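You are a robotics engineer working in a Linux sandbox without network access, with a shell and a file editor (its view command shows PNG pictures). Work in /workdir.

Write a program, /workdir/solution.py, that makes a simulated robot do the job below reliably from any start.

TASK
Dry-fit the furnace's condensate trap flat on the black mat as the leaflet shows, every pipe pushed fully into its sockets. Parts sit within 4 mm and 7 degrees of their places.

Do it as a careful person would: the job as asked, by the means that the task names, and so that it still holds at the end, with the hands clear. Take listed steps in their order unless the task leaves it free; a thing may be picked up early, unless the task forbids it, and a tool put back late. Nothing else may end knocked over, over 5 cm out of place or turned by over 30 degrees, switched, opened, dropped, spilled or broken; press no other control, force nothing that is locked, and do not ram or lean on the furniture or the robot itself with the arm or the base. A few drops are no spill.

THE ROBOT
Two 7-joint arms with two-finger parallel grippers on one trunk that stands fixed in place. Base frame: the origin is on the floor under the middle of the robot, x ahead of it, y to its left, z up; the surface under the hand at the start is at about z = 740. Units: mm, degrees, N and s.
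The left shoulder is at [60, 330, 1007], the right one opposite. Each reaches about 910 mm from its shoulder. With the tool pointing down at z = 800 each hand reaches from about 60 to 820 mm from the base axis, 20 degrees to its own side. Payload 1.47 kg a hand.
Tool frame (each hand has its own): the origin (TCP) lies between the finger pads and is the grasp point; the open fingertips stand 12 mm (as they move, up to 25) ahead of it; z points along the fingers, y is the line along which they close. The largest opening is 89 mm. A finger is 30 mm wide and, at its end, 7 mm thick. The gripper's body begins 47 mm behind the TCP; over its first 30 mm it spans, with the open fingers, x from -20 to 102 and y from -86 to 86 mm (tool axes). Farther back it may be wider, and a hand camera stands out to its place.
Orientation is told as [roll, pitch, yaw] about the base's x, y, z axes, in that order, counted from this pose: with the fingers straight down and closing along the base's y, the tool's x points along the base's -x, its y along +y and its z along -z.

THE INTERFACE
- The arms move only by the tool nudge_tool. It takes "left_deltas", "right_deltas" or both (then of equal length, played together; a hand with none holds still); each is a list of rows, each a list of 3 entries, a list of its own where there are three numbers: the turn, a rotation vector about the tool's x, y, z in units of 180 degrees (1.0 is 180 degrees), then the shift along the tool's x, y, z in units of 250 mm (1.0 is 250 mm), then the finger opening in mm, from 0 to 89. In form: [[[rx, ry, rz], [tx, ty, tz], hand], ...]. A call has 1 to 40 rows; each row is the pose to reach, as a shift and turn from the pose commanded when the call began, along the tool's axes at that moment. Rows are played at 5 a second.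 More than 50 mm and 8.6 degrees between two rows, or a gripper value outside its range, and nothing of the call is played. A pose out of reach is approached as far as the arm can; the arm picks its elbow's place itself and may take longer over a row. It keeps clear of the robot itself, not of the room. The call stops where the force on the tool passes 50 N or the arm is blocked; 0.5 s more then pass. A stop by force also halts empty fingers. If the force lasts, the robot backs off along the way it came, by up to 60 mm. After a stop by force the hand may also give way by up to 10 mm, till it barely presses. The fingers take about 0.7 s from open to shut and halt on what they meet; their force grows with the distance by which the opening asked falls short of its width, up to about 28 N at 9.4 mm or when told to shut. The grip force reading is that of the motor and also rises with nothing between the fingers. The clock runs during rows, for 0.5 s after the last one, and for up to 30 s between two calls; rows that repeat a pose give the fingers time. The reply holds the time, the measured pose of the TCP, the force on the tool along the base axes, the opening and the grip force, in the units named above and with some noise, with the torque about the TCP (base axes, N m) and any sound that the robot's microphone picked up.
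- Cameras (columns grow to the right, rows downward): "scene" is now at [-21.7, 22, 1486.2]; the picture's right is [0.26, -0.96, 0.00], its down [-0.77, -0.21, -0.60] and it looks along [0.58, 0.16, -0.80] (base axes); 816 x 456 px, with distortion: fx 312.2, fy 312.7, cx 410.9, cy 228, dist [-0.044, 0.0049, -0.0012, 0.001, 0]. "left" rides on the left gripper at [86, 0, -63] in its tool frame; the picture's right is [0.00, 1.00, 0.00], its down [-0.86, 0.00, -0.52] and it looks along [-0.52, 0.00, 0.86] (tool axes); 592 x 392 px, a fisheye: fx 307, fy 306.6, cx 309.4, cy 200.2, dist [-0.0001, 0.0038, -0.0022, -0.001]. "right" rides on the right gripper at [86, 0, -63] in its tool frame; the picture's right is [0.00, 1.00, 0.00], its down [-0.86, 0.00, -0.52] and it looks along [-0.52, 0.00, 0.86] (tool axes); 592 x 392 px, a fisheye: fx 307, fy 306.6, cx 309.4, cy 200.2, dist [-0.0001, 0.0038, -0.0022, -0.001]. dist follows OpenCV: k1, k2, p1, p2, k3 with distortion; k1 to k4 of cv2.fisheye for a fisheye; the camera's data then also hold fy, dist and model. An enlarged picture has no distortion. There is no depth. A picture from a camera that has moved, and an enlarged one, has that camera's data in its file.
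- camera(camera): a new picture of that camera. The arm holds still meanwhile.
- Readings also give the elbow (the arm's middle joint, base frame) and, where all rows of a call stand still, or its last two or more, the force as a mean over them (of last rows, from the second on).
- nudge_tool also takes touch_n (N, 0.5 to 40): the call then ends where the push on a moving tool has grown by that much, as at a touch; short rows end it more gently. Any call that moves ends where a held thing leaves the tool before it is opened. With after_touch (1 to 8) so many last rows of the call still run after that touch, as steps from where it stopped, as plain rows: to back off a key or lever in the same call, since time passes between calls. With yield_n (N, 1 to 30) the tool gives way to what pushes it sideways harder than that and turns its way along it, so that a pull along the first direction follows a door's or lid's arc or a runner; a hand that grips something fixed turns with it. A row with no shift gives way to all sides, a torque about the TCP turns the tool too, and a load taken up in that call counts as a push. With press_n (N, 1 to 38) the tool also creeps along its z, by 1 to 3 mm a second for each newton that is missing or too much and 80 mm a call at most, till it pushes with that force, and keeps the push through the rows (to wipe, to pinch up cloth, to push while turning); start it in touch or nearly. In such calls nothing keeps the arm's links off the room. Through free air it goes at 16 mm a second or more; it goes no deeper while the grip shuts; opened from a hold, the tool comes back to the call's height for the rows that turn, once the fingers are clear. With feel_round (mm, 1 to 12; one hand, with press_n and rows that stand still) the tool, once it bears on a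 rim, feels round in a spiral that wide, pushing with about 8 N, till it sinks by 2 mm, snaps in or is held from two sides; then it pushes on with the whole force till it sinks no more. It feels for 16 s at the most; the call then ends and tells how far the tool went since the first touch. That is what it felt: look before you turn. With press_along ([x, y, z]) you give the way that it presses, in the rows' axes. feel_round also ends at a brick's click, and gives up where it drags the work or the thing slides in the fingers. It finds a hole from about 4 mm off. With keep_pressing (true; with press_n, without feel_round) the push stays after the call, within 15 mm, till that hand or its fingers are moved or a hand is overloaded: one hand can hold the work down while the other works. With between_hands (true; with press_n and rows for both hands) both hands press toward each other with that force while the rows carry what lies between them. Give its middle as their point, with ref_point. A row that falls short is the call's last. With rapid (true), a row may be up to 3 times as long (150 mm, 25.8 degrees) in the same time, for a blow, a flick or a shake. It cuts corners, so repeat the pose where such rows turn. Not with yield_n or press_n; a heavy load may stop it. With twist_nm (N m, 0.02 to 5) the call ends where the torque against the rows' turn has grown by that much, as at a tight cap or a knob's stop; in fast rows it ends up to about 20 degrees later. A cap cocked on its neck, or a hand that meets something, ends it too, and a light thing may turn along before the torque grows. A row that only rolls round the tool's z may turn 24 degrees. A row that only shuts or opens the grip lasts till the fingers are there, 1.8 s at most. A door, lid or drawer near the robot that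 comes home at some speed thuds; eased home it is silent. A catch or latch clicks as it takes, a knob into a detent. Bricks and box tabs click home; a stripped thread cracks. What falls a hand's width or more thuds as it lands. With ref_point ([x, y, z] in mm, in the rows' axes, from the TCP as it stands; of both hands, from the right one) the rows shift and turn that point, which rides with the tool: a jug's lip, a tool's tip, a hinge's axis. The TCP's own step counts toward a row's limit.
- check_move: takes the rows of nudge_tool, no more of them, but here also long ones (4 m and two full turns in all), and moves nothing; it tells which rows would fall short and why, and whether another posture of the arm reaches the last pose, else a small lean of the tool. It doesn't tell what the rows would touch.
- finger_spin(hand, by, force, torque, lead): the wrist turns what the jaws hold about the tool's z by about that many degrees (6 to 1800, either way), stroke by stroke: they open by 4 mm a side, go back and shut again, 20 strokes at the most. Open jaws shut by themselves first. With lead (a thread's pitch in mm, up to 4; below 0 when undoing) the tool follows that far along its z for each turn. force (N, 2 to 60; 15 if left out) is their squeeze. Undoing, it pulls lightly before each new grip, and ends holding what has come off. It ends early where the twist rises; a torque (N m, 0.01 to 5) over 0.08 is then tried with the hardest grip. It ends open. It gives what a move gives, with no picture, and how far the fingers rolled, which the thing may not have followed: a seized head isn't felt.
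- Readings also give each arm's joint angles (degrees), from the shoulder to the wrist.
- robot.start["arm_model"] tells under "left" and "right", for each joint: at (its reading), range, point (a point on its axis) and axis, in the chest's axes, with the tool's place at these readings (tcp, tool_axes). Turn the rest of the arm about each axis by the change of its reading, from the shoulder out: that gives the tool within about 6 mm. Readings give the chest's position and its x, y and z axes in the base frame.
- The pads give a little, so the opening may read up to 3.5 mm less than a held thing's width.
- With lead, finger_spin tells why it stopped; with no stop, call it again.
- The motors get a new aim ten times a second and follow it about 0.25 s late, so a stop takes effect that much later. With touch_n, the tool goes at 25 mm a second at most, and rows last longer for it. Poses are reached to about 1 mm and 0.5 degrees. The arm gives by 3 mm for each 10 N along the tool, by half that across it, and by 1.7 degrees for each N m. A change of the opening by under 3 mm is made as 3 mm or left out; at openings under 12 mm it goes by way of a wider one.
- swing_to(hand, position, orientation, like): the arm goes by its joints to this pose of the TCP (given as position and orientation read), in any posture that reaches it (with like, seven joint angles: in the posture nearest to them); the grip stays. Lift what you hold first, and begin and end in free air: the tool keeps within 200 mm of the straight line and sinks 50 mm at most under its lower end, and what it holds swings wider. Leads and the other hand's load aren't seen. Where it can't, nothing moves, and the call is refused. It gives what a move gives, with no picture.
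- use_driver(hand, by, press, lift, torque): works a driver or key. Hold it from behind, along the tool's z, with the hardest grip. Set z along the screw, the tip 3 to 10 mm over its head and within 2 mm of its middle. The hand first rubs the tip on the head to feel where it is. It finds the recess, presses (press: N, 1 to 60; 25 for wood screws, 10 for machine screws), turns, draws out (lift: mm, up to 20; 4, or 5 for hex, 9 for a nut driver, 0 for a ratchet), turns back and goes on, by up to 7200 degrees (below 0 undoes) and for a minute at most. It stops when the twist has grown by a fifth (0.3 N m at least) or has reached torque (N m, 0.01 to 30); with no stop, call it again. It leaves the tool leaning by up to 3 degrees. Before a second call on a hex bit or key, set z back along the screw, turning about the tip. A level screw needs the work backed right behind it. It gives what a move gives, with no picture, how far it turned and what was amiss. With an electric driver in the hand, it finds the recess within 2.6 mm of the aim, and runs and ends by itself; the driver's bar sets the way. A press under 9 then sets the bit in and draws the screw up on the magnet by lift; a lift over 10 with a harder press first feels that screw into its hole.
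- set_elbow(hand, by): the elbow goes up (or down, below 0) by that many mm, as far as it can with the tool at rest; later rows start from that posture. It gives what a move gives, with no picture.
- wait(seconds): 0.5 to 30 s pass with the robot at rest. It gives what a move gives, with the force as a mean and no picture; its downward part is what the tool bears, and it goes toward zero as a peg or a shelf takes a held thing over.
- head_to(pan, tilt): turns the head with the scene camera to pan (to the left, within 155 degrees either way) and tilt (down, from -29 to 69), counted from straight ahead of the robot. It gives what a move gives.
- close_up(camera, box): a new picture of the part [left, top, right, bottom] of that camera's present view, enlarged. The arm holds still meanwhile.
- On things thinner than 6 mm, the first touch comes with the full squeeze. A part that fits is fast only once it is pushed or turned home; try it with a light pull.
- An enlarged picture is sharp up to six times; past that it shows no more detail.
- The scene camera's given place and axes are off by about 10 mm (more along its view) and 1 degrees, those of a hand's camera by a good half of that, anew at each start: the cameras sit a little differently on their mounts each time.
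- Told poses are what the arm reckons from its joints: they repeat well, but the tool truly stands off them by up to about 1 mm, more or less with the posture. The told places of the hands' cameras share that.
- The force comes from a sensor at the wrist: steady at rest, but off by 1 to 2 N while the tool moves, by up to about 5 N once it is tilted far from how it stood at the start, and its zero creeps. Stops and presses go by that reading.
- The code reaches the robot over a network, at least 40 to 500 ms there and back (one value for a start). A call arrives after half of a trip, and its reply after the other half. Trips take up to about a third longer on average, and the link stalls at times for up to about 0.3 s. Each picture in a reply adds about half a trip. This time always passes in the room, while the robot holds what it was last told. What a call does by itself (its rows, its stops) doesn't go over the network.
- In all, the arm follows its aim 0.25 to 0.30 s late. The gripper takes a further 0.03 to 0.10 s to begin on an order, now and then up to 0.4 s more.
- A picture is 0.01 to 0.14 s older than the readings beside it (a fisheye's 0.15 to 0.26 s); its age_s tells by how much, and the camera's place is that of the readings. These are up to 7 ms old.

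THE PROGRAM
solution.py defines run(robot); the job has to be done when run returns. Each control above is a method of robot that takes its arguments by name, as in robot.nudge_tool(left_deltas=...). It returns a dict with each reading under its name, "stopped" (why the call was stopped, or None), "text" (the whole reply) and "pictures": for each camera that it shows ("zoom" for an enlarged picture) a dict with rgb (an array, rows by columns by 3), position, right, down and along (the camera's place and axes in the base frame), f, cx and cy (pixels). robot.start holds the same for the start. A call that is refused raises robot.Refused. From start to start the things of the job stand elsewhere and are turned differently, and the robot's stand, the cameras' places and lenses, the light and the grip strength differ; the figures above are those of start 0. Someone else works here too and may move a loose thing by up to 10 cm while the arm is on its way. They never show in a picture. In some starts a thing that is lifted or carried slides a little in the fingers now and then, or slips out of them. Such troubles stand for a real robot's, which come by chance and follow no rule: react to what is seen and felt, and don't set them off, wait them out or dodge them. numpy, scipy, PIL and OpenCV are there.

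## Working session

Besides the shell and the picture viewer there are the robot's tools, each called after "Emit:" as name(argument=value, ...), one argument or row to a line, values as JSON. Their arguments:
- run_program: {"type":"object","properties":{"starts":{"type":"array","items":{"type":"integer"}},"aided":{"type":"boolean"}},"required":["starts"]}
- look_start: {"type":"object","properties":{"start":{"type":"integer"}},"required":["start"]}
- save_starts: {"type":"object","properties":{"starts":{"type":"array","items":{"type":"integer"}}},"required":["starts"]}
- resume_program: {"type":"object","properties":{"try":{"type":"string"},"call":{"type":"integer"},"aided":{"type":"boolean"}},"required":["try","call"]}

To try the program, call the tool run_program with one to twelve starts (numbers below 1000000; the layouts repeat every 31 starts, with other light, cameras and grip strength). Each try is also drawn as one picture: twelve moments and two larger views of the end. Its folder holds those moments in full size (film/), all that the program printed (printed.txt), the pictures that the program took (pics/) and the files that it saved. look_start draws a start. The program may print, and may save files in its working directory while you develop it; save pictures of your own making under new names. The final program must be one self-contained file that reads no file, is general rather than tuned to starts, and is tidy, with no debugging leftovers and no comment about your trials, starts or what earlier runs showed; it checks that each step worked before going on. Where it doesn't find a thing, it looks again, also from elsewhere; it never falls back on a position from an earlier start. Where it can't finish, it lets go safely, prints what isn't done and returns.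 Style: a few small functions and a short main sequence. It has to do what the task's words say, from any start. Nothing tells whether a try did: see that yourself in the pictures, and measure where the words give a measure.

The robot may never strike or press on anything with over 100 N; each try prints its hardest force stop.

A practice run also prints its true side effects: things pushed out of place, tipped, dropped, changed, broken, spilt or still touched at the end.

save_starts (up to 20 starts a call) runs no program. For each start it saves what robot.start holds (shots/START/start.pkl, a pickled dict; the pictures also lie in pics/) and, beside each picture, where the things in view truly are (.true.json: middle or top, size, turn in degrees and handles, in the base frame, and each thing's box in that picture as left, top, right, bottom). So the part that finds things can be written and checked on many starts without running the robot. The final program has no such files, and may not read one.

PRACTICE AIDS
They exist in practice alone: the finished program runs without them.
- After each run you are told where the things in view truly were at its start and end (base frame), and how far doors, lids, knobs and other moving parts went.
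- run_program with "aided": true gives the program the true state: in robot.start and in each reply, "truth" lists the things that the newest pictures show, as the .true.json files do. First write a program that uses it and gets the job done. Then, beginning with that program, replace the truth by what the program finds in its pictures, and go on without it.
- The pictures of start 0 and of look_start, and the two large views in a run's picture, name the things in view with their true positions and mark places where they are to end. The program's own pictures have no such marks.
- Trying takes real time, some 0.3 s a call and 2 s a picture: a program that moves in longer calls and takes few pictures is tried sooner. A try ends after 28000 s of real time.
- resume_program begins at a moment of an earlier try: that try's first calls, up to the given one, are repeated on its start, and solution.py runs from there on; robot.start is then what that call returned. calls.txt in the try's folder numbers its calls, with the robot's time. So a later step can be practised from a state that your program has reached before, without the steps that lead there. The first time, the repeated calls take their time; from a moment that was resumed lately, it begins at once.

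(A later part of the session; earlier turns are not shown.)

```bash
cd /workdir; cat p_job.py
```

```text
# ---------------------------------------------------------------- moving about and looking

LIFT = 45.0
CLEAR_Z = 812.0
CLOSE_UP, OVERVIEW = 180.0, 340.0
PRESS_N = 41.0
SURVEY = [((580, 430, 1120), 90, -20), ((580, 230, 1120), 90, -20), ((560, 280, 1080), 0, -15),
          ((580, 370, 1080), -90, -12), ((580, 90, 1120), -90, -20)]


class Cell:
    """The robot's hands, and what is known of the table, the loose parts and the trap."""

    def __init__(self, robot):
        readings = dict(robot.start)
        self.hands = [Hand(robot, readings, name) for name in ("left", "right")]
        self.table = None
        self.loose = []
        self.trap = None
        self.done = 0

    def fitted(self):
        return [seated(self.trap, step) for step in STEPS[:self.done]]

    def partner(self, hand):
        return self.hands[hand is self.hands[0]]

    def others(self, part):
        return self.fitted() + [other for other in self.loose if other is not part]

    def note(self, views, known=()):
        """Bring the list of loose parts up to date with these pictures."""
        known = [*self.fitted(), *known]
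        kept = disjoint([part for part in self.loose if not any(view.holds(part, 30) for view in views)], known)
        seen = [part for view in views for part in detect(view, known) if self.table.on_mat(part) > 0]
        self.loose = kept + disjoint(seen, known + kept)


def rise(hand):
    if hand.pose()[2] < CLEAR_Z - 6:
        hand.move(raised(hand.pose(), CLEAR_Z - hand.pose()[2]), step=25)


def travel(cell, hand, goal, **options):
    """Go to a pose above the parts, round the leaflet if it is in the way."""
    rise(hand)
    start = hand.pose()
    for limit in (np.inf, *range(800, 399, -50)):
        route = [start, *(np.r_[min(pose[0], limit), pose[1:]] for pose in (start, goal)), goal]
        if all(cell.table.headroom(pose) > 4 for pose in hand.between(*route[1:3], 20)[:-1]):
            break
    stops = [pose for before, pose in zip(route, route[1:]) if not np.array_equal(before, pose)]
    hand.move(*stops or [goal], **options)


def beside(cell, hand, pose):
    """A pose to this hand's side of another, where it can turn without touching the other hand."""
    poses = [pose + (back, 120 * hand.side, 30, 0, 0) for back in (0, -40)]
    return min(poses, key=lambda pose: cell.table.strain(hand, pose))


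def park(cell, hand):
    if np.linalg.norm(hand.read("position") - hand.rest[:3]) > 20:
        rise(hand)
        if np.linalg.norm(hand.read("position") - cell.partner(hand).read("position")) < 340:
            hand.move(beside(cell, hand, hand.pose()))
        travel(cell, hand, hand.rest)


def lower(hand, pose):
    """Come down on a pose from above, slowly enough to stop at anything in the way."""
    hand.move(pose, touch_n=12)
    if hand.read("position")[2] - pose[2] > 4:
        raise Trouble(f"the {hand.name} hand met something on its way down")


def look(cell, hand, spot, heading, height=CLOSE_UP, aside=25.0, swings=range(-165, 181, 15)):
    """A picture of a spot, from the camera's heading or the nearest to it that the arm can manage."""
    poses = [(abs(swing) / 3 + extra, camera_pose(np.r_[spot + aside * unit(heading + swing), AXIS_Z + height],
                                                  heading + swing, lean))
             for swing in swings for lean, extra in ((-15, 0), (-5, 10), (-25, 10))]
    cost, pose = min(((cost + cell.table.strain(hand, pose), pose) for cost, pose in poses), key=lambda way: way[0])
    if np.isinf(cost):
        raise Trouble(f"the {hand.name} hand cannot get a view")
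    park(cell, cell.partner(hand))
    travel(cell, hand, pose, settle=5, opening=89)
    return hand.picture()


def overview(hand):
    views = []
    for (x, y, z), heading, lean in SURVEY:
        hand.move(camera_pose((x, y * hand.side, z), heading * hand.side, lean), settle=5, opening=89)
        views.append(hand.picture())
    hand.move(hand.rest)
    return views


def survey(cell):
    """Map the table and the parts, and find how each hand's camera sits."""
    views = {hand: overview(hand) for hand in cell.hands}
    for hand in cell.hands:
        hand.mounting = calibrate(views[hand])
    every = [view for own in views.values() for view in own]
    cell.table = Table(every)
    cell.note(every)
    for hand in cell.hands:
        mark = min(cell.loose, key=lambda part: np.linalg.norm(part.pose[:2] - (500, 250 * hand.side)))
        views[hand] += [look(cell, hand, mark.pose[:2], heading) for heading in (90, 0, -90)]
        hand.mounting = calibrate(views[hand])


def examine(cell, hand, part, heading):
    """The part as it lies now, seen from close by."""
    for height in (CLOSE_UP, OVERVIEW, CLOSE_UP, OVERVIEW, CLOSE_UP):
        cell.note([look(cell, hand, part.pose[:2], heading, height)])
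        same = [(np.linalg.norm(other.pose[:2] - part.pose[:2]), other) for other in cell.loose if other.kind == part.kind]
        distance, nearest = min(same, key=lambda entry: entry[0], default=(np.inf, None))
        if distance < 40 and height == CLOSE_UP:
            return orient_cap(cell, hand, nearest) if part.kind == "cap" else nearest
        if height == OVERVIEW:
            if distance > 250:
                break
            part = nearest
    raise Trouble(f"the {part.kind} is not where it was")


def orient_cap(cell, hand, cap):
    """The cap's outline is much the same either way round, so look into one of its ends."""
    view = look(cell, hand, cap.pose[:2], cap.pose[2], 160, aside=125, swings=(0, 180, 20, -20, 160, 200))
    seen = refine(view, cap, cell.others(cap))
    mouth_faces_camera = (view.eye[:2] - cap.pose[:2]) @ unit(cap.pose[2]) < 0
    if faces_open_end(view, seen) != mouth_faces_camera:
        cap.pose[2] += 180
    return cap


# ---------------------------------------------------------------- fetching

def grasp(hand, width):
    hand.set_opening(width - 12)
    if not hand.holds(width):
        raise Trouble(f"the {hand.name} hand did not get a grip")


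def carry(cell, part, goal, way):
    hand = way.hand
    park(cell, cell.partner(hand))
    travel(cell, hand, raised(way.pick, LIFT), opening=min(way.width + 12, 89))
    lower(hand, way.pick)
    grasp(hand, way.width)
    hand.move(raised(way.pick, LIFT), step=20)
    travel(cell, hand, raised(way.place, LIFT), step=35)
    lower(hand, raised(way.place, 0.5))
    hand.trim(raised(way.place, 0.5))
    if not hand.holds(way.width):
        raise Trouble(f"the {part.kind} slipped out")
    part.pose = goal.copy()
    hand.set_opening(min(way.width + 12, 89))
    hand.move(raised(way.place, LIFT), step=25)


def route(cell, part, goals):
    """The next pose to lay the part at, and how: at a goal if possible, else on the way to one."""
    table, room = cell.table, cell.table.room(cell.others(part))
    for goal in goals:
        for way in carries(table, cell.hands, part, goal, room)[:1]:
            return goal, way, True
    for stop in islice(free_poses(table, part, room, (part.pose[:2] + 2 * goals[0][:2]) / 3), 300):
        if carries(table, cell.hands, part.at(stop), goals[0], room):
            for way in carries(table, cell.hands, part, stop, room)[:1]:
                return stop, way, False
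    raise Trouble(f"no way to take hold of the {part.kind}")


def bring(cell, part, goals):
    """Lay the part at one of these poses."""
    for _ in range(3):
        _, way, _ = route(cell, part, goals)
        part = examine(cell, way.hand, part, way.pick[3])
        pose, way, arrived = route(cell, part, goals)
        carry(cell, part, pose, way)
        if arrived:
            return part
    raise Trouble(f"the {part.kind} did not get to its place")


def lane(trap, step):
    """Points that cover the space which a step needs for its part and the fingers."""
    if step.push is None:
        return transform(trap, grid(np.array([-60, -50]), (25, 23), 5).reshape(-1, 2))
    start = rear_end(trap, step, STAGING_GAP + 30)
    length = np.linalg.norm(transform(trap, step.backstop) - start) + 55
    return transform(np.r_[start, trap[2] + step.push], grid(np.array([0, -55]), (int(length / 5), 23), 5).reshape(-1, 2))


def in_the_way(cell, points):
    return [part for part in cell.loose if cell.table.room([part])(points) < 2]


def set_aside(cell, part):
    """Lay a part where none of the steps needs the space."""
    lanes = np.vstack([lane(home(cell, done), step) for done, step in enumerate(STEPS)])
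    room = cell.table.room(cell.others(part))
    poses = (pose for pose in free_poses(cell.table, part, room, part.pose[:2])
             if np.linalg.norm(lanes - pose[:2], axis=1).min() > 75)
    bring(cell, part, list(islice(poses, 20)))


def stage(cell, step):
    """Clear the step's lane and lay its part there, in front of the seat."""
    goal = seated(cell.trap, step, STAGING_GAP if cell.done else 0).pose
    for _ in range(8):
        blocking = in_the_way(cell, lane(cell.trap, step))
        stock = [part for part in blocking + cell.loose if part.kind == step.kind]
        if not stock:
            search(cell)
            raise Trouble(f"the {step.kind} was out of sight")
        part = min(stock, key=lambda part: (part not in blocking, np.linalg.norm(part.pose[:2] - goal[:2])))
        blocking = [other for other in blocking if other is not part]
        if not blocking:
            return bring(cell, part, [goal])
        set_aside(cell, blocking[0])
    raise Trouble(f"no room for the {step.kind}")


def search(cell):
    """Look over the whole mat again."""
    for hand in cell.hands:
        park(cell, hand)
    views = [view for hand in cell.hands for view in overview(hand)]
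    if cell.done:
        find_trap(cell, views)
    cell.note(views)


def find_trap(cell, views):
    """Find the joined parts anywhere in these pictures."""
    def parts(pose):
        return [seated(pose, step) for step in STEPS[:cell.done]]

    shape = [piece for part in parts(np.zeros(3)) for piece in part.pieces()]
    best = 0
    for view in views:
        for pose in matches(top_view(view), shape, np.arange(0, 360, 6 if cell.done > 1 else 15)):
            result = fit(view, parts(pose))
            pose = compose(result.motion, pose)
            merit = result.length * (3 * result.support - 2)
            if merit > best and view.holds(parts(pose)[0], 40) and colour_of(view, parts(pose)[0]) == "grey":
                best, cell.trap = merit, np.r_[pose[:2], wrap(pose[2])]
    if not best:
        raise Trouble("the trap is not to be seen")


# ---------------------------------------------------------------- joining

def measure(cell, joint):
    """Find the trap and the step's part; the part's offset from its seat: out, aside and turned."""
    step = joint.step
    seat = seated(cell.trap, step)
    way = unit(cell.trap[2] + step.push)
    rear = rear_end(cell.trap, step, STAGING_GAP)
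    length = 2 * (seat.pose[:2] - rear_end(cell.trap, step)) @ way + STAGING_GAP + 55
    view = look(cell, joint.pusher, rear + way * length / 2, cell.trap[2] + step.push + joint.flip,
                max(CLOSE_UP, 1.1 * length))
    whole = fit(view, cell.fitted(), [seated(cell.trap, step, 10)], (12, 8, 5, 3, 2, 1.5))
    if whole.support < 0.7:
        search(cell)
        raise Trouble("the trap was not where it had been")
    cell.trap = compose(whole.motion, cell.trap)
    part = max((refine(view, seated(cell.trap, step, gap), cell.fitted()) for gap in range(0, 43, 7)),
               key=lambda part: part.merit)
    seat, push = seated(cell.trap, step).pose, cell.trap[2] + step.push
    apart = seat[:2] - part.pose[:2]
    offset = np.array([apart @ unit(push), apart @ unit(push + 90), wrap(seat[2] - part.pose[2])])
    there = part.support > 0.75 and (np.abs(offset) < (48, 8, 12)).all()
    cell.note([view], [part] if there else [])
    return (part, offset) if there else (None, None)


def slide_in(cell, joint, part, gap):
    """Grip the part, set the other hand behind the trap, and slide the part into its seat."""
    step, pusher, holder, trap = joint.step, joint.pusher, joint.holder, cell.trap
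    way, width = unit(trap[2] + step.push), sliding_grip(step)[3]
    grip = joint.grip(part, trap)
    travel(cell, pusher, raised(grip, LIFT), opening=width + 12)
    lower(pusher, grip)
    pusher.trim(grip)
    play = np.clip((home(cell, cell.done) - trap)[:2] @ way + 6, 3, 12)
    hold = joint.hold(trap, play)
    travel(cell, holder, beside(cell, holder, raised(hold, LIFT)), opening=14)
    holder.move(raised(hold, LIFT), settle=2)
    lower(holder, hold)
    holder.trim(hold)
    grasp(pusher, width)
    gap = gap if gap < SOCKET_DEPTH - 3 else max(gap, SOCKET_DEPTH + 6)
    level = joint.grip(part.at(seated(trap, step, gap).pose), trap)
    level[2] = pusher.read("position")[2] + AXIS_Z - part.height() + 0.3
    pusher.move(level, settle=2)
    pusher.trim(level)
    seat = shifted(level, (gap + play) * way)
    pusher.move(shifted(seat, 2 * way), touch_n=8)
    cell.trap = trap + np.r_[play * way, 0]
    if (seat[:2] - pusher.read("position")[:2]) @ way > 6:
        raise Trouble(f"the {step.kind} caught on the rim")


def press_home(cell, joint):
    """Let go, get behind the part and push on its end, firmly enough for any of the joints."""
    step, pusher = joint.step, joint.pusher
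    way = np.r_[unit(cell.trap[2] + step.push), 0]
    start = joint.push(cell.trap, 5)
    pusher.set_opening(sliding_grip(step)[3] + 12)
    here = pusher.pose()
    pusher.move(shifted(here, ((start - here)[:3] @ way - 8) * way[:2]), step=20)
    pusher.move(start, opening=0 if step.kind == "barb" else 14, settle=4)
    pusher.trim(start)
    zero, gone, force = pusher.read("wrist_force"), 0.0, np.zeros(3)
    while -force @ way < PRESS_N and gone < 70:
        advance = np.clip((PRESS_N + 2 + force @ way) / 3.3, 1, 12)
        pusher.shift(advance * way + (0, 0, 0.1 * force[2]))
        gone += advance
        force = pusher.read("wrist_force") - zero
    pusher.shift(-gone * way)
    if -force @ way < PRESS_N:
        raise Trouble(f"the {step.kind} gave no resistance")


def tug(cell, joint):
    """Pull lightly on the part: the whole trap comes along if it is fast. This also recentres the trap."""
    step, pusher, holder = joint.step, joint.pusher, joint.holder
    way, width = unit(cell.trap[2] + step.push), sliding_grip(step)[3]
    holder.move(joint.hold(cell.trap, 6))
    park(cell, holder)
    grip = joint.grip(seated(cell.trap, step), cell.trap)
    pusher.move(shifted(grip, ((pusher.pose() - grip)[:2] @ way - 8) * way), opening=width + 14, settle=2)
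    pusher.move(grip, step=15)
    grasp(pusher, width)
    pull = np.clip((cell.trap - home(cell, cell.done + 1))[:2] @ way, 6, 35)
    pusher.move(shifted(pusher.pose(), -pull * way), step=3)
    pusher.set_opening(width + 12)
    cell.trap = cell.trap - np.r_[pull * way, 0]


def home(cell, done):
    """Where the trap should lie for the next step: the first elbow needs room at the near edge."""
    return np.array([max(cell.table.near_edge + (232 if done < 3 else 200), 520), 45, 0])


def drag_home(cell):
    """Slide a trap that has strayed back to its place, by the long pipe."""
    handle, goal = seated(cell.trap, STEPS[1]), seated(home(cell, cell.done), STEPS[1]).pose
    ways = [way for way in carries(cell.table, cell.hands, handle, goal, cell.table.room(cell.loose))
            if abs(wrap(way.place[3] - way.pick[3] - goal[2] + handle.pose[2])) < 1]
    if not ways:
        raise Trouble("no way to take hold of the trap")
    hand, pick, place = ways[0].hand, ways[0].pick, ways[0].place
    park(cell, cell.partner(hand))
    travel(cell, hand, raised(pick, LIFT), opening=40)
    lower(hand, pick)
    grasp(hand, 2 * PIPE_R)
    hand.move(raised(place, 0.5), step=5)
    hand.set_opening(40)
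    cell.trap = home(cell, cell.done)


def strayed(cell):
    return (np.abs(cell.trap - home(cell, cell.done)) > (36, 40, 9)).any()


def lay_first(cell):
    """Lay the grey tee where the trap is to be built; true if it lies there."""
    cell.done, cell.trap = 0, home(cell, 0)
    tee = stage(cell, STEPS[0])
    tee = examine(cell, cell.hands[0], tee, 90)
    cell.trap = compose(tee.pose, invert(np.array(STEPS[0].place, float)))
    cell.trap[2] = wrap(cell.trap[2])
    if strayed(cell):
        return False
    cell.loose.remove(tee)
    return True


def join(cell, step, resumed):
    """Work at a step, from wherever its part is; true once that is fast in its seat."""
    if strayed(cell):
        drag_home(cell)
    joint = plan_joint(cell.table, cell.hands, cell.trap, step)
    part, offset = measure(cell, joint) if resumed else (None, None)
    if part is None:
        stage(cell, step)
        part, offset = measure(cell, joint)
    if part is None:
        return False
    slide_in(cell, joint, part, offset[0])
    press_home(cell, joint)
    tug(cell, joint)
    part, offset = measure(cell, joint)
    return part is not None and (np.abs(offset) < (2.5, 2.5, 5)).all()


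def let_go(cell):
    """Set down whatever is held, open both hands and take them away."""
    for hand in cell.hands:
        if hand.read("gripper_force") > 8 and hand.read("opening") > 20:
            hand.move(np.r_[hand.pose()[:2], MAT_Z + 27, hand.pose()[3:]], touch_n=6)
            hand.set_opening(min(hand.read("opening") + 12, 89))
    for hand in cell.hands:
        park(cell, hand)


def build(cell):
    """Do the leaflet's steps in order, trying each again until it has worked."""
    failures = 0
    while cell.done < len(STEPS):
        try:
            first = cell.done == 0 or cell.done == 1 and strayed(cell)
            worked = lay_first(cell) if first else join(cell, STEPS[cell.done], failures > 0)
            trouble = f"the {STEPS[cell.done].kind} did not stay in its place"
        except Trouble as error:
            worked, trouble = False, error
            let_go(cell)
        if worked:
            cell.done, failures = cell.done + 1, 0
        else:
            failures += 1
            if failures > 2:
                raise Trouble(trouble)


def run(robot):
    cell = Cell(robot)
    try:
        for hand in cell.hands:
            hand.swing_to_rest()
        survey(cell)
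        build(cell)
    except Trouble as trouble:
        print(f"Not done: {len(STEPS) - cell.done} parts are not fitted; {trouble}.")
    let_go(cell)
```

```bash
cd /workdir; cat p_vision.py p_dev.py build.sh
```

```text
# ---------------------------------------------------------------- seeing

class View:
    """A picture of a hand camera, with the camera's pose corrected by a mounting error."""

    def __init__(self, picture, mounting=np.zeros(6)):
        self.picture = picture
        self.rgb = cv2.GaussianBlur(picture["rgb"].astype(np.float32), (0, 0), 0.6)
        self.light = 0.5 * (self.rgb.max(axis=2) + self.rgb.mean(axis=2))
        self.mount(mounting)

    def mount(self, error):
        told = np.column_stack([self.picture[key] for key in ("right", "down", "along")])
        self.eye = self.picture["position"] + told @ error[:3]
        self.axes = told @ Rotation.from_rotvec(error[3:], degrees=True).as_matrix()

    def pixels(self, xy, z):
        ray = (np.concatenate([xy, np.full_like(xy[..., :1], z)], -1) - self.eye) @ self.axes
        radial = np.hypot(ray[..., 0], ray[..., 1]) + 1e-9
        angle = np.arctan2(radial, ray[..., 2])
        scale = angle * np.polyval([*self.picture["dist"][3::-1], 1], angle ** 2) / radial
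        return (self.picture["cx"] + self.picture["f"] * scale * ray[..., 0],
                self.picture["cy"] + self.picture["fy"] * scale * ray[..., 1])

    def sample(self, image, xy, z=AXIS_Z):
        col, row = self.pixels(xy, z)
        return cv2.remap(image, col.astype(np.float32), row.astype(np.float32), cv2.INTER_LINEAR)

    def shows(self, xy, z=AXIS_Z):
        """Whether points lie in the picture, clear of its dark corners and the open fingers."""
        col, row = self.pixels(xy, z)
        rows, cols = self.light.shape
        aside, below = np.abs(col - self.picture["cx"]), row - self.picture["cy"]
        fingers = (below > 45) & (aside > 92) & (aside < 135 + below) | (below > 150)
        return ((col > 3) & (col < cols - 4) & (row > 3) & (row < rows - 4)
                & (np.hypot(aside, below) < 300) & ~fingers)

    def flatten(self, points, z=AXIS_Z):
        """Where the rays through the points meet the level z."""
        scale = (z - self.eye[2]) / (points[..., 2:] - self.eye[2])
        return self.eye[:2] + (points[..., :2] - self.eye[:2]) * scale

    def slant(self, xy):
        return np.degrees(np.arctan2(np.linalg.norm(xy - self.eye[:2], axis=-1), self.eye[2] - AXIS_Z))

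    def holds(self, part, slant):
        """Whether the picture shows the whole part, from no more than this slant."""
        return self.slant(part.pose[:2]) < slant and self.shows(self.flatten(np.vstack(part.pieces()))).all()


def hull(view, piece):
    """The corners of a convex piece's outline, and the outward normal of each side."""
    flat = view.flatten(piece)
    order = cv2.convexHull(flat.astype(np.float32), returnPoints=False)[:, 0]
    corners = flat[order]
    sides = np.roll(corners, -1, 0) - corners
    lengths = np.linalg.norm(sides, axis=1) + 1e-9
    return corners, sides[:, ::-1] * (1, -1) / lengths[:, None], lengths


def outline(view, parts, others=()):
    """Points, 2 mm apart, and normals of the parts' joint outline where it shows against the mat."""
    own = [hull(view, piece) for part in parts for piece in part.pieces()]
    hulls = own + [hull(view, piece) for part in others for piece in part.pieces()]
    points, normals, source = [], [], []
    for index, (corners, side_normals, lengths) in enumerate(own):
        ends = np.r_[0, np.cumsum(lengths)]
        along = np.arange(1, ends[-1], 2.0)
        closed = np.vstack([corners, corners[:1]])
        points.append(np.column_stack([np.interp(along, ends, axis) for axis in closed.T]))
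        normals.append(side_normals[np.searchsorted(ends, along) - 1])
        source.append(np.full(len(along), index))
    points, normals, source = map(np.concatenate, (points, normals, source))
    probes = points + 1.5 * normals
    keep = view.shows(probes)
    for index, (corners, side_normals, _) in enumerate(hulls):
        outside = (probes @ side_normals.T - np.sum(corners * side_normals, 1)).max(axis=1) > 0
        keep &= outside | (source == index)
    return points[keep], normals[keep]


def edges(view, points, normals, reach):
    """The offset along each normal to the nearest clear drop in brightness, and its contrast."""
    offsets = np.arange(-reach - 1, reach + 1.01, 0.25)
    profile = view.sample(view.light, points[:, None] + offsets[:, None] * normals[:, None])
    drop = -gaussian_filter1d(profile, 1.5, axis=1, order=1) * 4
    merit = np.sqrt(np.maximum(drop, 0)) * np.exp(-0.35 * (offsets / reach) ** 2)
    peaks = (drop[:, 1:-1] >= drop[:, :-2]) & (drop[:, 1:-1] > drop[:, 2:])
    best = 1 + np.argmax(merit[:, 1:-1] * peaks, axis=1)
    before, at, after = (drop[np.arange(len(best)), best + k] for k in (-1, 0, 1))
    shift = np.clip(0.5 * (before - after) / np.minimum(before - 2 * at + after, -1e-6), -0.5, 0.5)
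    pixel = np.linalg.norm(np.r_[points.mean(0), AXIS_Z] - view.eye) / view.picture["f"]
    contrast = at * peaks.any(axis=1) * pixel / np.median(profile[:, -1] + 5)
    return offsets[best] + 0.25 * shift, contrast


Fit = namedtuple("Fit", "motion support length")


def fit(view, parts, others=(), reaches=(8, 5, 3, 2, 1.5)):
    """The motion on the mat that lays the parts' outline, as one body, on the picture's edges.

    support is the share of the outline that then lies on an edge, length how much of it shows.
    """
    motion = np.zeros(3)
    for reach in reaches:
        points, normals = outline(view, [part.at(compose(motion, part.pose)) for part in parts], others)
        if len(points) < 20:
            return Fit(motion, 0.0, 0.0)
        offsets, contrast = edges(view, points, normals, reach)
        centre = points.mean(0)
        arm = points - centre
        design = np.c_[normals, (arm[:, 0] * normals[:, 1] - arm[:, 1] * normals[:, 0]) / 30, np.ones(len(arm))]
        step = np.zeros(4)
        for scale in (reach, reach / 2, reach / 4, reach / 4):
            weight = np.clip(contrast / 0.1, 0, 1) / (1 + ((offsets - design @ step) / scale) ** 2)
            step = np.linalg.solve(design.T * weight @ design + np.diag([0.2, 0.2, 0.2, 8]),
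                                   design.T * weight @ offsets)
        about_centre = compose(np.r_[centre + step[:2], np.degrees(step[2] / 30)], np.r_[-centre, 0])
        motion = compose(about_centre, motion)
    on_edge = (np.abs(offsets - design @ step) < 1.0) & (contrast > 0.03)
    return Fit(motion, on_edge.mean(), 2.0 * len(points))


def colour_of(view, part):
    """The colour of a part's top at its middle, where the pipes have their bands."""
    def top(x, y):
        spots = transform(part.pose, [(x + dx, y + dy, 0) for dx in (-2, 0, 2) for dy in (-3, 0, 3)])
        spots[:, 2] = part.height() + KINDS[part.kind].radius
        return np.median(view.sample(view.rgb, view.flatten(spots)[None])[0], axis=0)

    around = part.pose[:2] + np.array([r * unit(a) for r in (50, 65) for a in range(0, 360, 10)])
    mat = view.sample(view.rgb, around[None])[0][view.shows(around)]
    red, green, blue = top(*((4, 4) if part.kind == "elbow" else (0, 0))) / np.percentile(mat, 40, axis=0)
    if blue > 1.5 * red:
        return "blue"
    if red > 1.6 * blue:
        return "orange" if green > 1.3 * blue else "red"
    return "white" if green > 3.0 else "grey"


def footprint(pieces, origin, shape, cell):
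    """The pieces seen from straight above, on a grid whose rows run along x."""
    image = np.zeros(shape, np.uint8)
    for piece in pieces:
        corners = np.round((piece[:, 1::-1] - origin[::-1]) / cell * 8).astype(np.int32)
        cv2.fillConvexPoly(image, cv2.convexHull(corners), 1, shift=3)
    return image


def grid(origin, shape, cell):
    return origin + cell * np.stack(np.indices(shape), -1)


def top_view(view, cell=2.5):
    """A grid on the mat under the camera, and how clearly each cell is lighter than the mat."""
    half = int(1.1 * (view.eye[2] - AXIS_Z) / cell)
    xy = grid(view.eye[:2] - half * cell, (2 * half, 2 * half), cell)
    shown = view.shows(xy)
    light = view.sample(view.light, xy)
    level = np.percentile(light[shown], 30)
    mat = np.where(shown, np.minimum(light, 1.5 * level), level) * 100 / level
    mat = cv2.medianBlur(mat.astype(np.uint8), 45) * level / 100
    return xy, (np.clip((light / mat - 1.1) / 0.25, 0, 1) * shown).astype(np.float32)


def matches(top, pieces, yaws, cell=2.5):
    """Rough poses at which a shape lies on what is lighter than the mat."""
    xy, lighter = top
    half = int((np.linalg.norm(np.vstack(pieces)[:, :2], axis=1).max() + 12) / cell)
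    scores = []
    for yaw in yaws:
        turned = [transform(np.array([0, 0, yaw]), piece) for piece in pieces]
        body = footprint(turned, np.full(2, -half * cell), (2 * half + 1,) * 2, cell)
        away = distance_transform_edt(1 - body) * cell
        border = (away > 2) & (away < 9)
        scores.append(cv2.filter2D(lighter, -1, body / body.sum() - border / border.sum()))
    best, which = np.max(scores, axis=0), np.argmax(scores, axis=0)
    peaks = np.argwhere((best > 0.36) & (best == cv2.dilate(best, np.ones((11, 11)))))
    return [np.r_[xy[row, col], yaws[which[row, col]]] for row, col in peaks]


def overlap(first, second):
    if np.linalg.norm(first.pose[:2] - second.pose[:2]) > 130:
        return False
    origin = first.pose[:2] - 80
    one, other = (footprint(part.pieces(), origin, (80, 80), 2) for part in (first, second))
    return np.sum(one & other) * 4 > 160


def disjoint(parts, taken=()):
    """Those of the parts, best first, that lie neither on a better one nor on a taken one."""
    chosen = []
    for part in sorted(parts, key=lambda part: -part.merit):
        if not any(overlap(part, other) for other in [*taken, *chosen]):
            chosen.append(part)
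    return chosen


def refine(view, part, others=()):
    """The part laid on the picture's edges; its merit is the outline on an edge less twice the rest."""
    result = fit(view, [part], others)
    placed = part.at(compose(result.motion, part.pose))
    placed.support, placed.merit = result.support, result.length * (3 * result.support - 2) + 30
    return placed


def detect(view, known=()):
    """The loose parts that a picture shows whole."""
    top, found = top_view(view), []
    for name, kind in KINDS.items():
        for pose in matches(top, kind.pieces, np.arange(0, kind.twin, 15)):
            if not view.holds(Part(name, pose), 39) or not disjoint([Part(name, pose)], known):
                continue
            for flip in {"cap": (0, 45, 90, 135), "adapter": (0, 180)}.get(name, (0,)):
                part = refine(view, Part(name, pose + (0, 0, flip)), known)
                if part.support > 0.62 and view.holds(part, 37) and colour_of(view, part) == kind.colour:
                    found.append(part)
    return disjoint(found)


def faces_open_end(view, cap):
    """Whether the cap's end toward the camera is its mouth: a bore is lit below and dark above."""
    end = 12 * np.sign((view.eye[:2] - cap.pose[:2]) @ unit(cap.pose[2]))

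    def brightness(heights):
        spots = transform(cap.pose, [(end, y, AXIS_Z + z) for y in (-4, 0, 4) for z in heights])
        return np.median(view.sample(view.light, view.flatten(spots)[None]))

    return brightness((-10, -8, -6)) > brightness((2, 4, 6))


def calibrate(views):
    """The camera's mounting error that makes the views agree on where the parts are."""
    seen = [(view, part) for view in views for part in detect(view) if part.support > 0.85]
    rays = [(np.r_[part.pose[:2], part.height()] - view.eye) @ view.axes for view, part in seen]
    kinds = np.array([part.kind for _, part in seen])
    alike = np.triu(kinds[:, None] == kinds, 1)

    def offsets(error):
        for view in views:
            view.mount(error)
        spots = np.array([view.flatten(view.eye + view.axes @ ray, part.height())
                          for (view, part), ray in zip(seen, rays)]).reshape(-1, 2)
        return spots[:, None] - spots

    def misfit(error, pairs, scale):
        apart = offsets(error)[pairs].ravel()
        return np.r_[apart / (1 + (apart / scale) ** 2) ** 0.25, 0.6 * error / (5, 5, 8, 0.5, 0.5, 0.5)]

    error = np.zeros(6)
    for gate, scale in ((45, 3), (12, 1), (3, 0.7)):
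        pairs = alike & (np.linalg.norm(offsets(error), axis=2) < gate)
        error = least_squares(misfit, error, args=(pairs, scale)).x
    offsets(error)
    return error




# ================= development shim (not part of the final program)
import builtins, pickle, traceback, time as _time
np.set_printoptions(precision=1,suppress=True,linewidth=200)
_log=open('log.txt','w');_calls=open('trace.txt','w');_S={'truth':{},'n':0,'t':0,'views':[],'last':None}
def log(*a): builtins.print(f"[{_S['n']} t{_S['t']:.0f}]",*a,file=_log);_log.flush()
def print(*a): log('PRINT',*a);builtins.print(*a)
def _tpart(t):
    n=t['name'];c=np.array(t['centre'][:2]);y=t['yaw']
    if 'tee' in n: p=Part(n.split()[0]+' tee',np.r_[c-9.7*unit(y),y])
    elif 'elbow' in n: p=Part('elbow',np.r_[c-9.7*(unit(y)+unit(y+90)),y])
    elif 'pipe' in n: p=Part(n.split()[0]+' pipe',np.r_[c,y+90])
    elif 'cap' in n: p=Part('cap',np.r_[c,y+90])
    elif 'adapter' in n: p=Part('adapter',np.r_[c+10.5*unit(y),y+180])
    elif 'barb' in n: p=Part('barb',np.r_[c-12*unit(y),y])
    else: return None
    p.raw=t;return p
def _true(part):
    T=[p for p in map(_tpart,_S['last'] or []) if p and p.kind==part.kind]
    if not T: return '(no truth)'
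    t=min(T,key=lambda t:np.linalg.norm(t.pose[:2]-part.pose[:2]));e=part.pose-t.pose;tw=KINDS[part.kind].twin;e[2]=(e[2]+tw/2)%tw-tw/2
    return f"err{e} z{t.raw['centre'][2]} tilt{t.raw['tilt']}"
class _Spy:
    def __init__(s,r): s.r=r;s.start=r.start;s.Refused=r.Refused
    def __getattr__(s,name):
        def call(**k):
            _S['n']+=1
            r=getattr(s.r,name)(**k)
            if 'time_s' in r: _S['t']=r['time_s']
            if r.get('truth') is not None and name in('camera','close_up'): _S['last']=r['truth']
            if name=='nudge_tool':
                h='left' if 'left_deltas' in k else 'right';o='right' if h=='left' else 'left'
                builtins.print(_S['n'],r['time_s'],h[0],len(k[h+'_deltas']),r[h+'_position'],r[h+'_orientation'],'F',r[h+'_wrist_force'],'M',r[h+'_moment'],'o',r[h+'_opening'],r[h+'_gripper_force'],'|',r[o+'_position'],r[o+'_wrist_force'],'q',np.round(r[h+'_joint angles']).astype(int).tolist(),file=_calls)
                ex=[l for l in r['text'].split('\n') if l and not l.startswith(('time_s','left_','right_','chest','head','truth'))]
                if ex: log('  reply:',' / '.join(ex)[:260])
            else: builtins.print(_S['n'],name,file=_calls)
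            _calls.flush();return r
        return call
def _wrap(name,after=None,before=None):
    f=globals()[name]
    def g(*a,**k):
        if before: before(*a,**k)
        try: r=f(*a,**k)
        except Trouble as t:
            if not getattr(t,'logged',0): log('TROUBLE in',name,t);t.logged=1
            raise
        if after: after(r,*a,**k)
        return r
    globals()[name]=g
def _seen(v,cell,*a,**k):
    _S['views'].append(dict(n=_S['n'],picture=v.picture,mounting=a[0].mounting,truth=_S['last'],trap=cell.trap,done=cell.done,loose=[(p.kind,p.pose) for p in cell.loose]))
_wrap('look',_seen)
_wrap('survey',lambda r,c:log('survey edge',c.table.near_edge,len(c.loose),'parts',[h.mounting for h in c.hands]))
_wrap('examine',lambda p,c,h,*a:log(' examine',h.name[0],p.kind,p.pose,'s%.2f'%p.support,_true(p)))
_wrap('carry',None,lambda c,p,g,w:log(' carry',w.hand.name[0],p.kind,'w',w.width,w.pick,'->',w.place))
_wrap('stage',None,lambda c,s:log('STEP',c.done,s.kind))
_wrap('search',None,lambda c,*a:log('SEARCH',a))
_wrap('plan_joint',lambda j,*a:log(' joint',j.pusher.name[0],j[3:]))
_wrap('measure',lambda r,c,j:log(' measure trap',c.trap,'offset',r[1],r[0] and 's%.2f '%r[0].support+_true(r[0]),'host',_true(c.fitted()[-1])))
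for _n in('slide_in','press_home','tug'): _wrap(_n,(lambda n:lambda r,c,j,*a:log(' ',n,'ok'))(_n))
_run=run
def run(robot):
    try: _run(_Spy(robot))
    except Exception: log(traceback.format_exc());raise
    finally: pickle.dump(_S['views'],open('views.pkl','wb'));log('END')
#!/bin/sh
cd /workdir; cat p_geom.py p_vision.py p_arm.py p_plan.py p_job.py > solution.py
[ "$1" = dev ] && cat p_dev.py >> solution.py
[ -n "$2" ] && cat "$2" >> solution.py
python3 -m py_compile solution.py && wc -l solution.py
```

```bash
cd /workdir; ls runs; grep -v "joints allow" runs/012_start4/log.txt | cut -c1-220 | tail -50; sed -n 84,125p runs/012_start4/trace.txt | cut -c1-220
```

```text
002_start1
003_start0
004_start2
005_start2
006_start2
007_start2
008_start2
009_start0
009_start1
009_start12
009_start3
009_start5
009_start9
010_start1
010_start12
010_start13
010_start14
010_start2
010_start4
010_start7
010_start8
011_start14
011_start4
012_start14
012_start4
[37 t118] survey edge 327.5 14 parts [array([-5.8, -7.1, -3.2, -0.3, -0.1, -0.2]), array([-2.2,  3.8,  8.8, -0.5, -0.3, -0.4])]
[37 t118] STEP 0 grey tee
[40 t132]  examine l white tee [591.1  90.7  74.3] s1.00 err[ 0.8 -1.   0.3] z757.0 tilt0
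[40 t132]  carry l white tee w 52.6 [593.8 100.1 764.7 -15.7   0. ] -> [660.1 209.3 764.7 -15.8   0. ]
[54 t155]  examine r grey tee [ 745.8 -206.8  149.1] s1.00 err[0.5 1.2 0.1] z757.0 tilt0
[54 t155]  carry r grey tee w 52.6 [ 737.5 -201.8  764.7   59.1    0. ] -> [559.5  54.7 764.7   0.    0. ]
[68 t181]  examine l grey tee [560.3  42.9  90.4] s1.00 err[ 0.3 -1.4  0.4] z757.0 tilt0
[68 t181]  joint r (180, 8, 0, 180, 0)
[68 t181] STEP 1 long pipe
[70 t186]  examine l long pipe [412.6 458.6  -2.9] s1.00 err[ 0.6 -0.4  0.1] z753.0 tilt90
[70 t186]  carry l long pipe w 26 [412.6 458.6 767.5  -2.9   0. ] -> [448.3  42.2 767.5   0.4   0. ]
[81 t212]  measure trap [559.6  44.5   0. ] offset [29.5  1.  -0.5] s1.00 err[-0.8  0.4 -0.5] z753.0 tilt90 host err[-0.4  0.2  0. ] z757.0 tilt0
[91 t231]   slide_in ok
[109 t258]   press_home ok
[118 t270]   tug ok
[121 t274]  measure trap [565.   45.    0.2] offset [3.8 0.3 0.1] s1.00 err[1.2 0.3 0.1] z755.0 tilt88 host err[-0.1  0.7 -0.8] z757.0 tilt0
[121 t274]  joint r (180, 8, 0, 180, 0)
[123 t276]  measure trap [565.   44.9   0.5] offset [ 3.9 -0.2  0.4] s1.00 err[1.1 0.3 0.2] z755.0 tilt88 host err[-0.2  0.6 -0.5] z757.0 tilt0
[137 t299]   slide_in ok
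[156 t326]   press_home ok
[165 t339]   tug ok
[168 t343]  measure trap [567.8  45.4   0.1] offset [ 6.9  0.4 -0.3] s1.00 err[1.9 0.9 0.4] z755.0 tilt89 host err[-0.2  1.1  0.1] z757.0 tilt0
[168 t343]  joint r (180, 8, 0, 180, 0)
[170 t345]  measure trap [567.5  45.4   0.1] offset [ 6.6  0.5 -0.2] s1.00 err[1.9 0.8 0.3] z755.0 tilt89 host err[-0.5  1.1  0.1] z757.0 tilt0
[178 t360]   slide_in ok
[197 t387]   press_home ok
[206 t402]   tug ok
[209 t405]  measure trap [570.5  46.4   0.5] offset [9.7 0.2 0.1] s1.00 err[1.8 0.4 0.4] z755.0 tilt89 host err[-0.6  1.1 -0.5] z757.0 tilt0
[209 t405] PRINT Not done: 13 parts are not fitted; the long pipe did not stay in its place.
[210 t411] END
84 219.5 l 9 [616.2, 163.9, 842.4] [-0.3, -0.1, -179.9] F [-0.3, -0.2, 0.1] M [0.01, -0.02, 0.0] o 13.5 0.1 | [434.0, 43.0, 769.2] [0.2, 0.1, 0.1] q [-30, 47, 60, 96, -45, 64, 44]
85 221.1 l 5 [617.3, 45.1, 813.4] [0.3, 0.1, -179.9] F [-0.1, 0.0, 0.2] M [-0.01, 0.0, 0.0] o 13.5 0.1 | [433.9, 43.0, 769.3] [0.3, -0.1, 0.4] q [-11, 56, 56, 84, -48, 66, 53]
86 223.6 l 2 [616.4, 44.9, 767.0] [0.3, 0.0, -179.9] F [-0.4, -0.1, 0.0] M [0.0, -0.04, 0.01] o 13.5 0.1 | [433.9, 43.2, 769.3] [0.4, -0.3, 0.3] q [-10, 59, 52, 85, -50, 62, 54]
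87 225.6 l 3 [616.4, 44.1, 768.2] [-0.2, 0.0, -179.9] F [-0.2, 0.0, 0.2] M [-0.01, 0.0, 0.01] o 13.5 0.0 | [433.9, 43.2, 769.3] [0.4, -0.3, 0.2] q [-9, 59, 52, 84, -50, 62, 54]
88 226.8 l 3 [616.6, 44.1, 767.3] [-0.2, 0.0, -179.9] F [-0.1, 0.0, 0.3] M [0.0, 0.02, 0.01] o 13.5 0.0 | [433.9, 43.2, 769.3] [0.3, 0.0, 0.2] q [-9, 59, 52, 84, -50, 62, 54]
89 228.0 r 2 [433.9, 43.2, 769.2] [0.1, -8.1, 0.3] F [0.2, -0.3, 0.5] M [0.02, 0.07, 0.02] o 26.1 27.6 | [616.7, 44.1, 767.4] [-0.1, -0.1, 0.3] q [45, 26, 1, 120, -13, 29, -123]
90 229.2 r 3 [433.8, 44.0, 773.4] [0.1, -8.1, 0.3] F [0.4, -0.2, -0.3] M [0.03, 0.06, 0.0] o 26.1 28.1 | [616.7, 44.1, 767.4] [0.0, 0.0, 0.2] q [45, 25, 2, 120, -13, 29, -123]
91 231.4 r 1 [469.9, 44.6, 772.5] [0.0, -8.0, -0.1] F [-3.2, -0.2, 0.4] M [0.0, -0.03, -0.01] o 26.1 27.0 | [618.0, 44.9, 767.4] [3.2, -0.5, -0.6] q [42, 29, 2, 114, -12, 32, -126]
92 232.6 r 2 [471.4, 44.1, 772.6] [0.0, -8.1, -0.1] F [0.0, -0.2, 0.1] M [0.03, 0.01, 0.0] o 38.0 0.1 | [616.3, 44.2, 767.4] [-0.1, -0.2, 0.2] q [42, 29, 2, 114, -12, 32, -126]
93 234.2 r 5 [390.4, 44.1, 773.1] [0.0, -8.1, -0.1] F [0.6, -0.3, 0.0] M [0.03, 0.08, 0.0] o 38.0 0.0 | [616.4, 44.2, 767.5] [-0.2, -0.2, 0.2] q [47, 21, 3, 127, -15, 28, -117]
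94 236.0 r 6 [398.1, 44.5, 767.4] [0.0, 0.4, -0.1] F [0.1, 0.1, 0.3] M [-0.01, 0.0, -0.01] o 13.9 0.2 | [616.4, 44.2, 767.5] [-0.2, -0.2, 0.1] q [42, 25, 6, 120, -4, 35, -129]
95 237.7 r 5 [406.5, 45.4, 767.2] [-0.1, 0.6, 0.2] F [-6.8, 0.1, 1.9] M [0.02, 0.04, -0.01] o 13.9 0.1 | [619.5, 44.9, 769.4] [4.8, -0.3, 0.9] q [41, 26, 6, 119, -4, 36, -130]
96 239.3 r 5 [412.1, 47.1, 766.6] [-0.3, 1.0, 0.4] F [-15.0, -0.6, 4.0] M [0.01, 0.07, -0.06] o 13.9 0.0 | [624.1, 46.8, 771.0] [12.5, -0.4, 0.6] q [40, 27, 7, 117, -4, 37, -131]
97 240.7 r 4 [415.2, 48.0, 766.4] [-0.3, 1.3, 0.7] F [-21.2, -0.9, 5.0] M [0.06, 0.09, -0.07] o 13.9 0.0 | [627.4, 48.5, 771.6] [17.7, -0.2, -0.5] q [40, 28, 7, 116, -4, 38, -132]
98 242.1 r 4 [418.2, 49.2, 766.4] [-0.5, 1.3, 1.0] F [-27.2, -0.9, 6.4] M [0.06, 0.08, -0.09] o 13.9 0.2 | [630.2, 50.5, 772.3] [22.3, 0.2, -1.4] q [40, 28, 7, 115, -4, 38, -132]
99 243.3 r 3 [419.8, 49.5, 766.5] [-0.6, 1.6, 1.1] F [-31.0, -2.0, 7.6] M [0.07, 0.15, -0.1] o 13.9 0.6 | [631.7, 50.9, 772.5] [25.0, 0.4, -1.1] q [40, 28, 7, 114, -4, 39, -132]
100 244.6 r 3 [421.6, 49.8, 766.4] [-0.6, 1.8, 1.2] F [-33.5, -1.6, 6.7] M [0.09, 0.21, -0.1] o 13.9 0.0 | [633.6, 51.4, 773.4] [28.0, 0.5, -1.0] q [39, 29, 7, 114, -4, 39, -132]
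101 245.8 r 3 [422.8, 50.0, 766.8] [-0.6, 1.9, 1.3] F [-36.2, -1.3, 7.6] M [0.09, 0.18, -0.1] o 13.9 0.1 | [634.6, 52.3, 773.6] [29.8, 0.8, -1.0] q [39, 29, 7, 114, -4, 40, -133]
102 247.0 r 3 [424.3, 50.1, 766.7] [-0.6, 2.0, 1.4] F [-37.4, -1.2, 7.0] M [0.07, 0.21, -0.1] o 13.9 0.1 | [635.7, 52.5, 774.2] [31.8, 0.9, -0.9] q [39, 29, 7, 113, -4, 40, -133]
103 248.2 r 3 [424.9, 50.0, 766.7] [-0.7, 2.1, 1.4] F [-37.2, -0.9, 5.2] M [0.12, 0.2, -0.1] o 13.9 0.5 | [636.7, 53.0, 774.4] [33.1, 0.7, -0.8] q [39, 29, 7, 113, -4, 40, -133]
104 249.4 r 3 [425.6, 50.0, 766.8] [-0.7, 2.2, 1.4] F [-39.2, -1.4, 6.0] M [0.08, 0.22, -0.1] o 13.9 0.1 | [637.1, 53.2, 774.9] [34.2, 0.7, -0.9] q [39, 29, 7, 113, -4, 40, -133]
105 250.7 r 3 [426.5, 50.4, 766.7] [-0.8, 2.2, 1.4] F [-39.6, -1.3, 4.7] M [0.06, 0.19, -0.1] o 13.9 0.0 | [638.1, 53.7, 775.2] [35.7, 0.7, -0.8] q [39, 29, 7, 113, -4, 40, -133]
106 251.9 r 3 [426.9, 50.5, 766.7] [-0.8, 2.3, 1.4] F [-40.5, -1.6, 5.0] M [0.05, 0.2, -0.11] o 13.9 0.0 | [638.5, 53.9, 775.4] [36.3, 0.6, -0.8] q [39, 30, 7, 112, -4, 41, -133]
107 253.1 r 3 [427.6, 49.9, 766.9] [-0.8, 2.3, 1.5] F [-40.1, -1.3, 2.9] M [0.08, 0.18, -0.09] o 13.5 0.1 | [639.2, 53.9, 775.6] [37.5, 0.6, -0.6] q [39, 30, 7, 112, -4, 41, -133]
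108 254.3 r 3 [428.4, 50.0, 766.8] [-0.9, 2.3, 1.6] F [-41.4, -1.9, 3.8] M [0.1, 0.16, -0.12] o 13.5 0.1 | [639.7, 54.1, 775.9] [38.8, 0.5, -0.7] q [39, 30, 7, 112, -4, 41, -133]
109 257.8 r 14 [398.0, 45.3, 772.9] [-0.2, 0.1, 0.0] F [0.4, -0.1, -0.1] M [0.03, 0.05, 0.0] o 13.9 0.1 | [616.5, 43.8, 766.7] [0.2, -0.2, 0.2] q [41, 24, 8, 120, -5, 36, -128]
110 258.6 l 1 [622.2, 44.4, 767.5] [-0.2, 0.0, -179.9] F [-0.4, -0.2, 0.0] M [0.01, -0.03, 0.0] o 13.5 0.2 | [398.0, 45.3, 772.8] [0.4, -0.2, 0.0] q [-9, 60, 52, 82, -50, 63, 53]
111 259.7 l 2 [622.4, 44.9, 812.3] [0.3, 0.1, -179.9] F [-0.2, -0.1, 0.2] M [0.01, -0.01, 0.01] o 13.5 0.1 | [398.0, 45.4, 772.8] [0.4, -0.2, 0.1] q [-10, 56, 56, 82, -48, 67, 52]
112 261.1 l 3 [621.2, 163.8, 842.6] [0.4, 0.2, 180.0] F [-0.5, -0.4, 0.4] M [0.03, -0.02, 0.01] o 13.5 0.1 | [397.9, 45.5, 772.8] [0.2, -0.4, 0.4] q [-30, 48, 60, 96, -45, 64, 43]
113 263.6 l 9 [380.7, 419.1, 1002.4] [-0.3, 0.2, -179.9] F [-0.3, -0.2, 0.3] M [0.01, 0.0, 0.0] o 13.5 0.2 | [398.0, 45.5, 772.8] [0.2, 0.0, 0.5] q [-124, 54, 129, 135, -39, 87, 22]
114 265.0 r 4 [389.9, 44.8, 769.2] [0.0, -8.1, 0.1] F [0.3, -0.3, 0.1] M [0.05, 0.03, 0.0] o 39.9 0.0 | [380.5, 419.1, 1002.1] [-0.2, 0.0, -0.1] q [47, 22, 2, 127, -15, 27, -117]
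115 266.8 r 6 [469.6, 44.4, 769.2] [0.0, -7.9, 0.1] F [-0.1, 0.1, -0.1] M [-0.02, -0.02, -0.01] o 39.9 0.2 | [380.6, 419.1, 1002.1] [-0.1, 0.1, -0.1] q [42, 29, 1, 114, -12, 31, -127]
116 268.0 r 2 [469.7, 44.0, 769.2] [0.0, -7.9, 0.0] F [0.1, -0.2, 0.4] M [0.0, 0.07, 0.01] o 26.1 28.1 | [380.5, 419.1, 1002.1] [-0.2, 0.1, 0.0] q [42, 29, 1, 114, -12, 31, -127]
117 269.2 r 3 [464.0, 43.9, 769.7] [0.0, -7.9, 0.0] F [0.7, 0.0, 0.3] M [0.0, 0.08, -0.02] o 26.1 27.5 | [380.6, 419.1, 1002.1] [-0.2, 0.1, 0.0] q [43, 29, 1, 115, -12, 31, -126]
118 270.5 r 2 [464.0, 43.8, 769.7] [0.0, -7.9, 0.0] F [0.2, 0.0, 0.1] M [0.01, 0.02, -0.01] o 37.6 0.1 | [380.6, 419.1, 1002.1] [-0.2, 0.1, 0.0] q [43, 29, 1, 115, -12, 31, -126]
119 271.5 r 2 [463.8, 43.5, 810.7] [-0.1, -7.8, 0.0] F [0.1, -0.2, -0.1] M [0.03, -0.01, 0.0] o 37.6 0.0 | [380.6, 419.0, 1002.1] [-0.2, 0.0, 0.0] q [42, 24, 3, 115, -11, 36, -127]
120 273.9 r 9 [532.0, 44.9, 911.2] [0.1, 15.0, 0.1] F [0.5, -0.2, 0.1] M [0.01, 0.06, -0.01] o 88.4 0.2 | [380.6, 419.0, 1002.1] [-0.1, -0.3, 0.1] q [30, 41, 8, 68, 4, 84, -144]
121 camera
122 276.4 r 6 [537.1, 44.5, 909.6] [0.1, 15.0, 0.1] F [0.0, 0.0, 0.2] M [0.0, -0.01, 0.0] o 88.4 0.0 | [380.6, 419.1, 1002.1] [-0.2, -0.3, 0.1] q [30, 42, 8, 66, 3, 85, -144]
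123 camera
124 278.6 r 4 [465.1, 44.7, 814.4] [-0.1, -8.0, 0.5] F [0.3, 0.0, 0.2] M [0.01, 0.03, 0.0] o 38.0 0.0 | [380.5, 419.2, 1002.0] [-0.2, 0.1, -0.1] q [42, 24, 2, 114, -11, 37, -128]
125 281.0 r 2 [466.0, 43.8, 768.7] [-0.1, -8.0, 0.0] F [0.2, -0.1, -0.1] M [0.01, 0.02, 0.0] o 38.0 0.1 | [380.5, 419.0, 1002.1] [-0.2, -0.1, 0.0] q [42, 29, 1, 115, -12, 31, -126]
```

```bash
cd /workdir; cat exp.py | head -80; for r in 006 007 008; do echo == $r; head -c 5000 runs/${r}_start2/printed.txt | cut -c1-200; done
```

```text
def run(robot):
    g=Rig(robot)
    for h,s in SIDE.items():
        g.swing(h,tool((380,s*420,1000),0),[-15,-15,0,115,0,80,0]);g.show(h);print(g.r[h+'_joint angles'])
    for h,s in SIDE.items():
        for i,(c,hd,ln) in enumerate((((580,430,1120),90,-20),((580,230,1120),90,-20),((540,280,1060),0,-8),((580,370,1080),-90,-12),((580,90,1120),-90,-20))):
            go(g,h,cam_pose((c[0],s*c[1],c[2]),s*hd,ln));g.show(h);print(g.r[h+'_joint angles'],g.extra())
            if i in(1,3): g.pic(h)['tag']='early'
            g.r=robot.wait(seconds=1);g.show(h)
            g.pic(h)['tag']='survey'
        tr={}
        for p in g.log:
            for t in p['truth']: tr[tuple(t['centre'])]=t
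        todo=[t for t in tr.values() if t['name']!='leaflet' and t['centre'][1]*s>0 and t['centre'][0]<680 and ('short' not in t['name']) and 'medium' not in t['name']]
        for t in todo[:3]:
            c=np.array(t['centre']);go(g,h,cam_pose(c+(0,0,180)+40*unit(s*90),s*90,0),hold=3)
            g.pic(h)['tag']='look'
        for t in tr.values():
            if 'cap' in t['name'] and t['centre'][1]*s>0:
                c=np.array(t['centre'])
                for d in(0,180):
                    e=c+(0,0,170)+110*unit(t['yaw']+90+d)
                    if e[0]<700:
                        go(g,h,cam_pose(e,t['yaw']+90+d if abs(wrap(t['yaw']+90+d-azim(h,c)))<150 else t['yaw']+d,0),hold=3);g.pic(h)['tag']='cap%d'%d
        go(g,h,tool((380,s*420,1000),0));print(g.r[h+'_joint angles'],g.extra())
    g.save()
== 006
== 007
== 008
```

```bash
cd /workdir; for r in 004 005 006 007 008; do echo == $r; ls runs/${r}_start2; done; wc runs/00[4-8]_start2/calls.txt; tail -40 runs/008_start2/calls.txt | cut -c1-200
```

```text
== 004
calls.txt
film
film.png
log.pkl
pics
printed.txt
solution.py
== 005
calls.txt
film
film.png
log.pkl
pics
printed.txt
solution.py
== 006
calls.txt
film
film.png
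log.pkl
log.txt
pics
printed.txt
solution.py
== 007
calls.txt
film
film.png
log.pkl
log.txt
pics
printed.txt
solution.py
== 008
calls.txt
film
film.png
log.pkl
log.txt
pics
printed.txt
solution.py
  68  272 1347 runs/004_start2/calls.txt
  47  188  927 runs/005_start2/calls.txt
  95  380 1919 runs/006_start2/calls.txt
 142  568 3050 runs/007_start2/calls.txt
  92  368 1894 runs/008_start2/calls.txt
 444 1776 9137 total
53 91.9 s nudge_tool
54 93.4 s nudge_tool
55 94.8 s nudge_tool
56 96.3 s nudge_tool
57 97.8 s nudge_tool
58 99.2 s nudge_tool
59 103.1 s nudge_tool
60 104.5 s nudge_tool
61 106.0 s nudge_tool
62 107.4 s nudge_tool
63 108.9 s nudge_tool
64 110.4 s nudge_tool
65 111.8 s nudge_tool
66 113.3 s nudge_tool
67 117.1 s nudge_tool
68 118.6 s nudge_tool
69 120.0 s nudge_tool
70 121.5 s nudge_tool
71 123.0 s nudge_tool
72 124.4 s nudge_tool
73 125.9 s nudge_tool
74 127.4 s nudge_tool
75 131.2 s nudge_tool
76 132.7 s nudge_tool
77 134.1 s nudge_tool
78 135.6 s nudge_tool
79 137.0 s nudge_tool
80 138.5 s nudge_tool
81 139.9 s nudge_tool
82 141.4 s nudge_tool
83 142.8 s nudge_tool
84 144.1 s nudge_tool
85 144.4 s camera
86 145.9 s nudge_tool
87 147.4 s nudge_tool
88 147.7 s camera
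89 149.3 s nudge_tool
90 149.6 s camera
91 153.6 s wait
92 153.8 s camera
```

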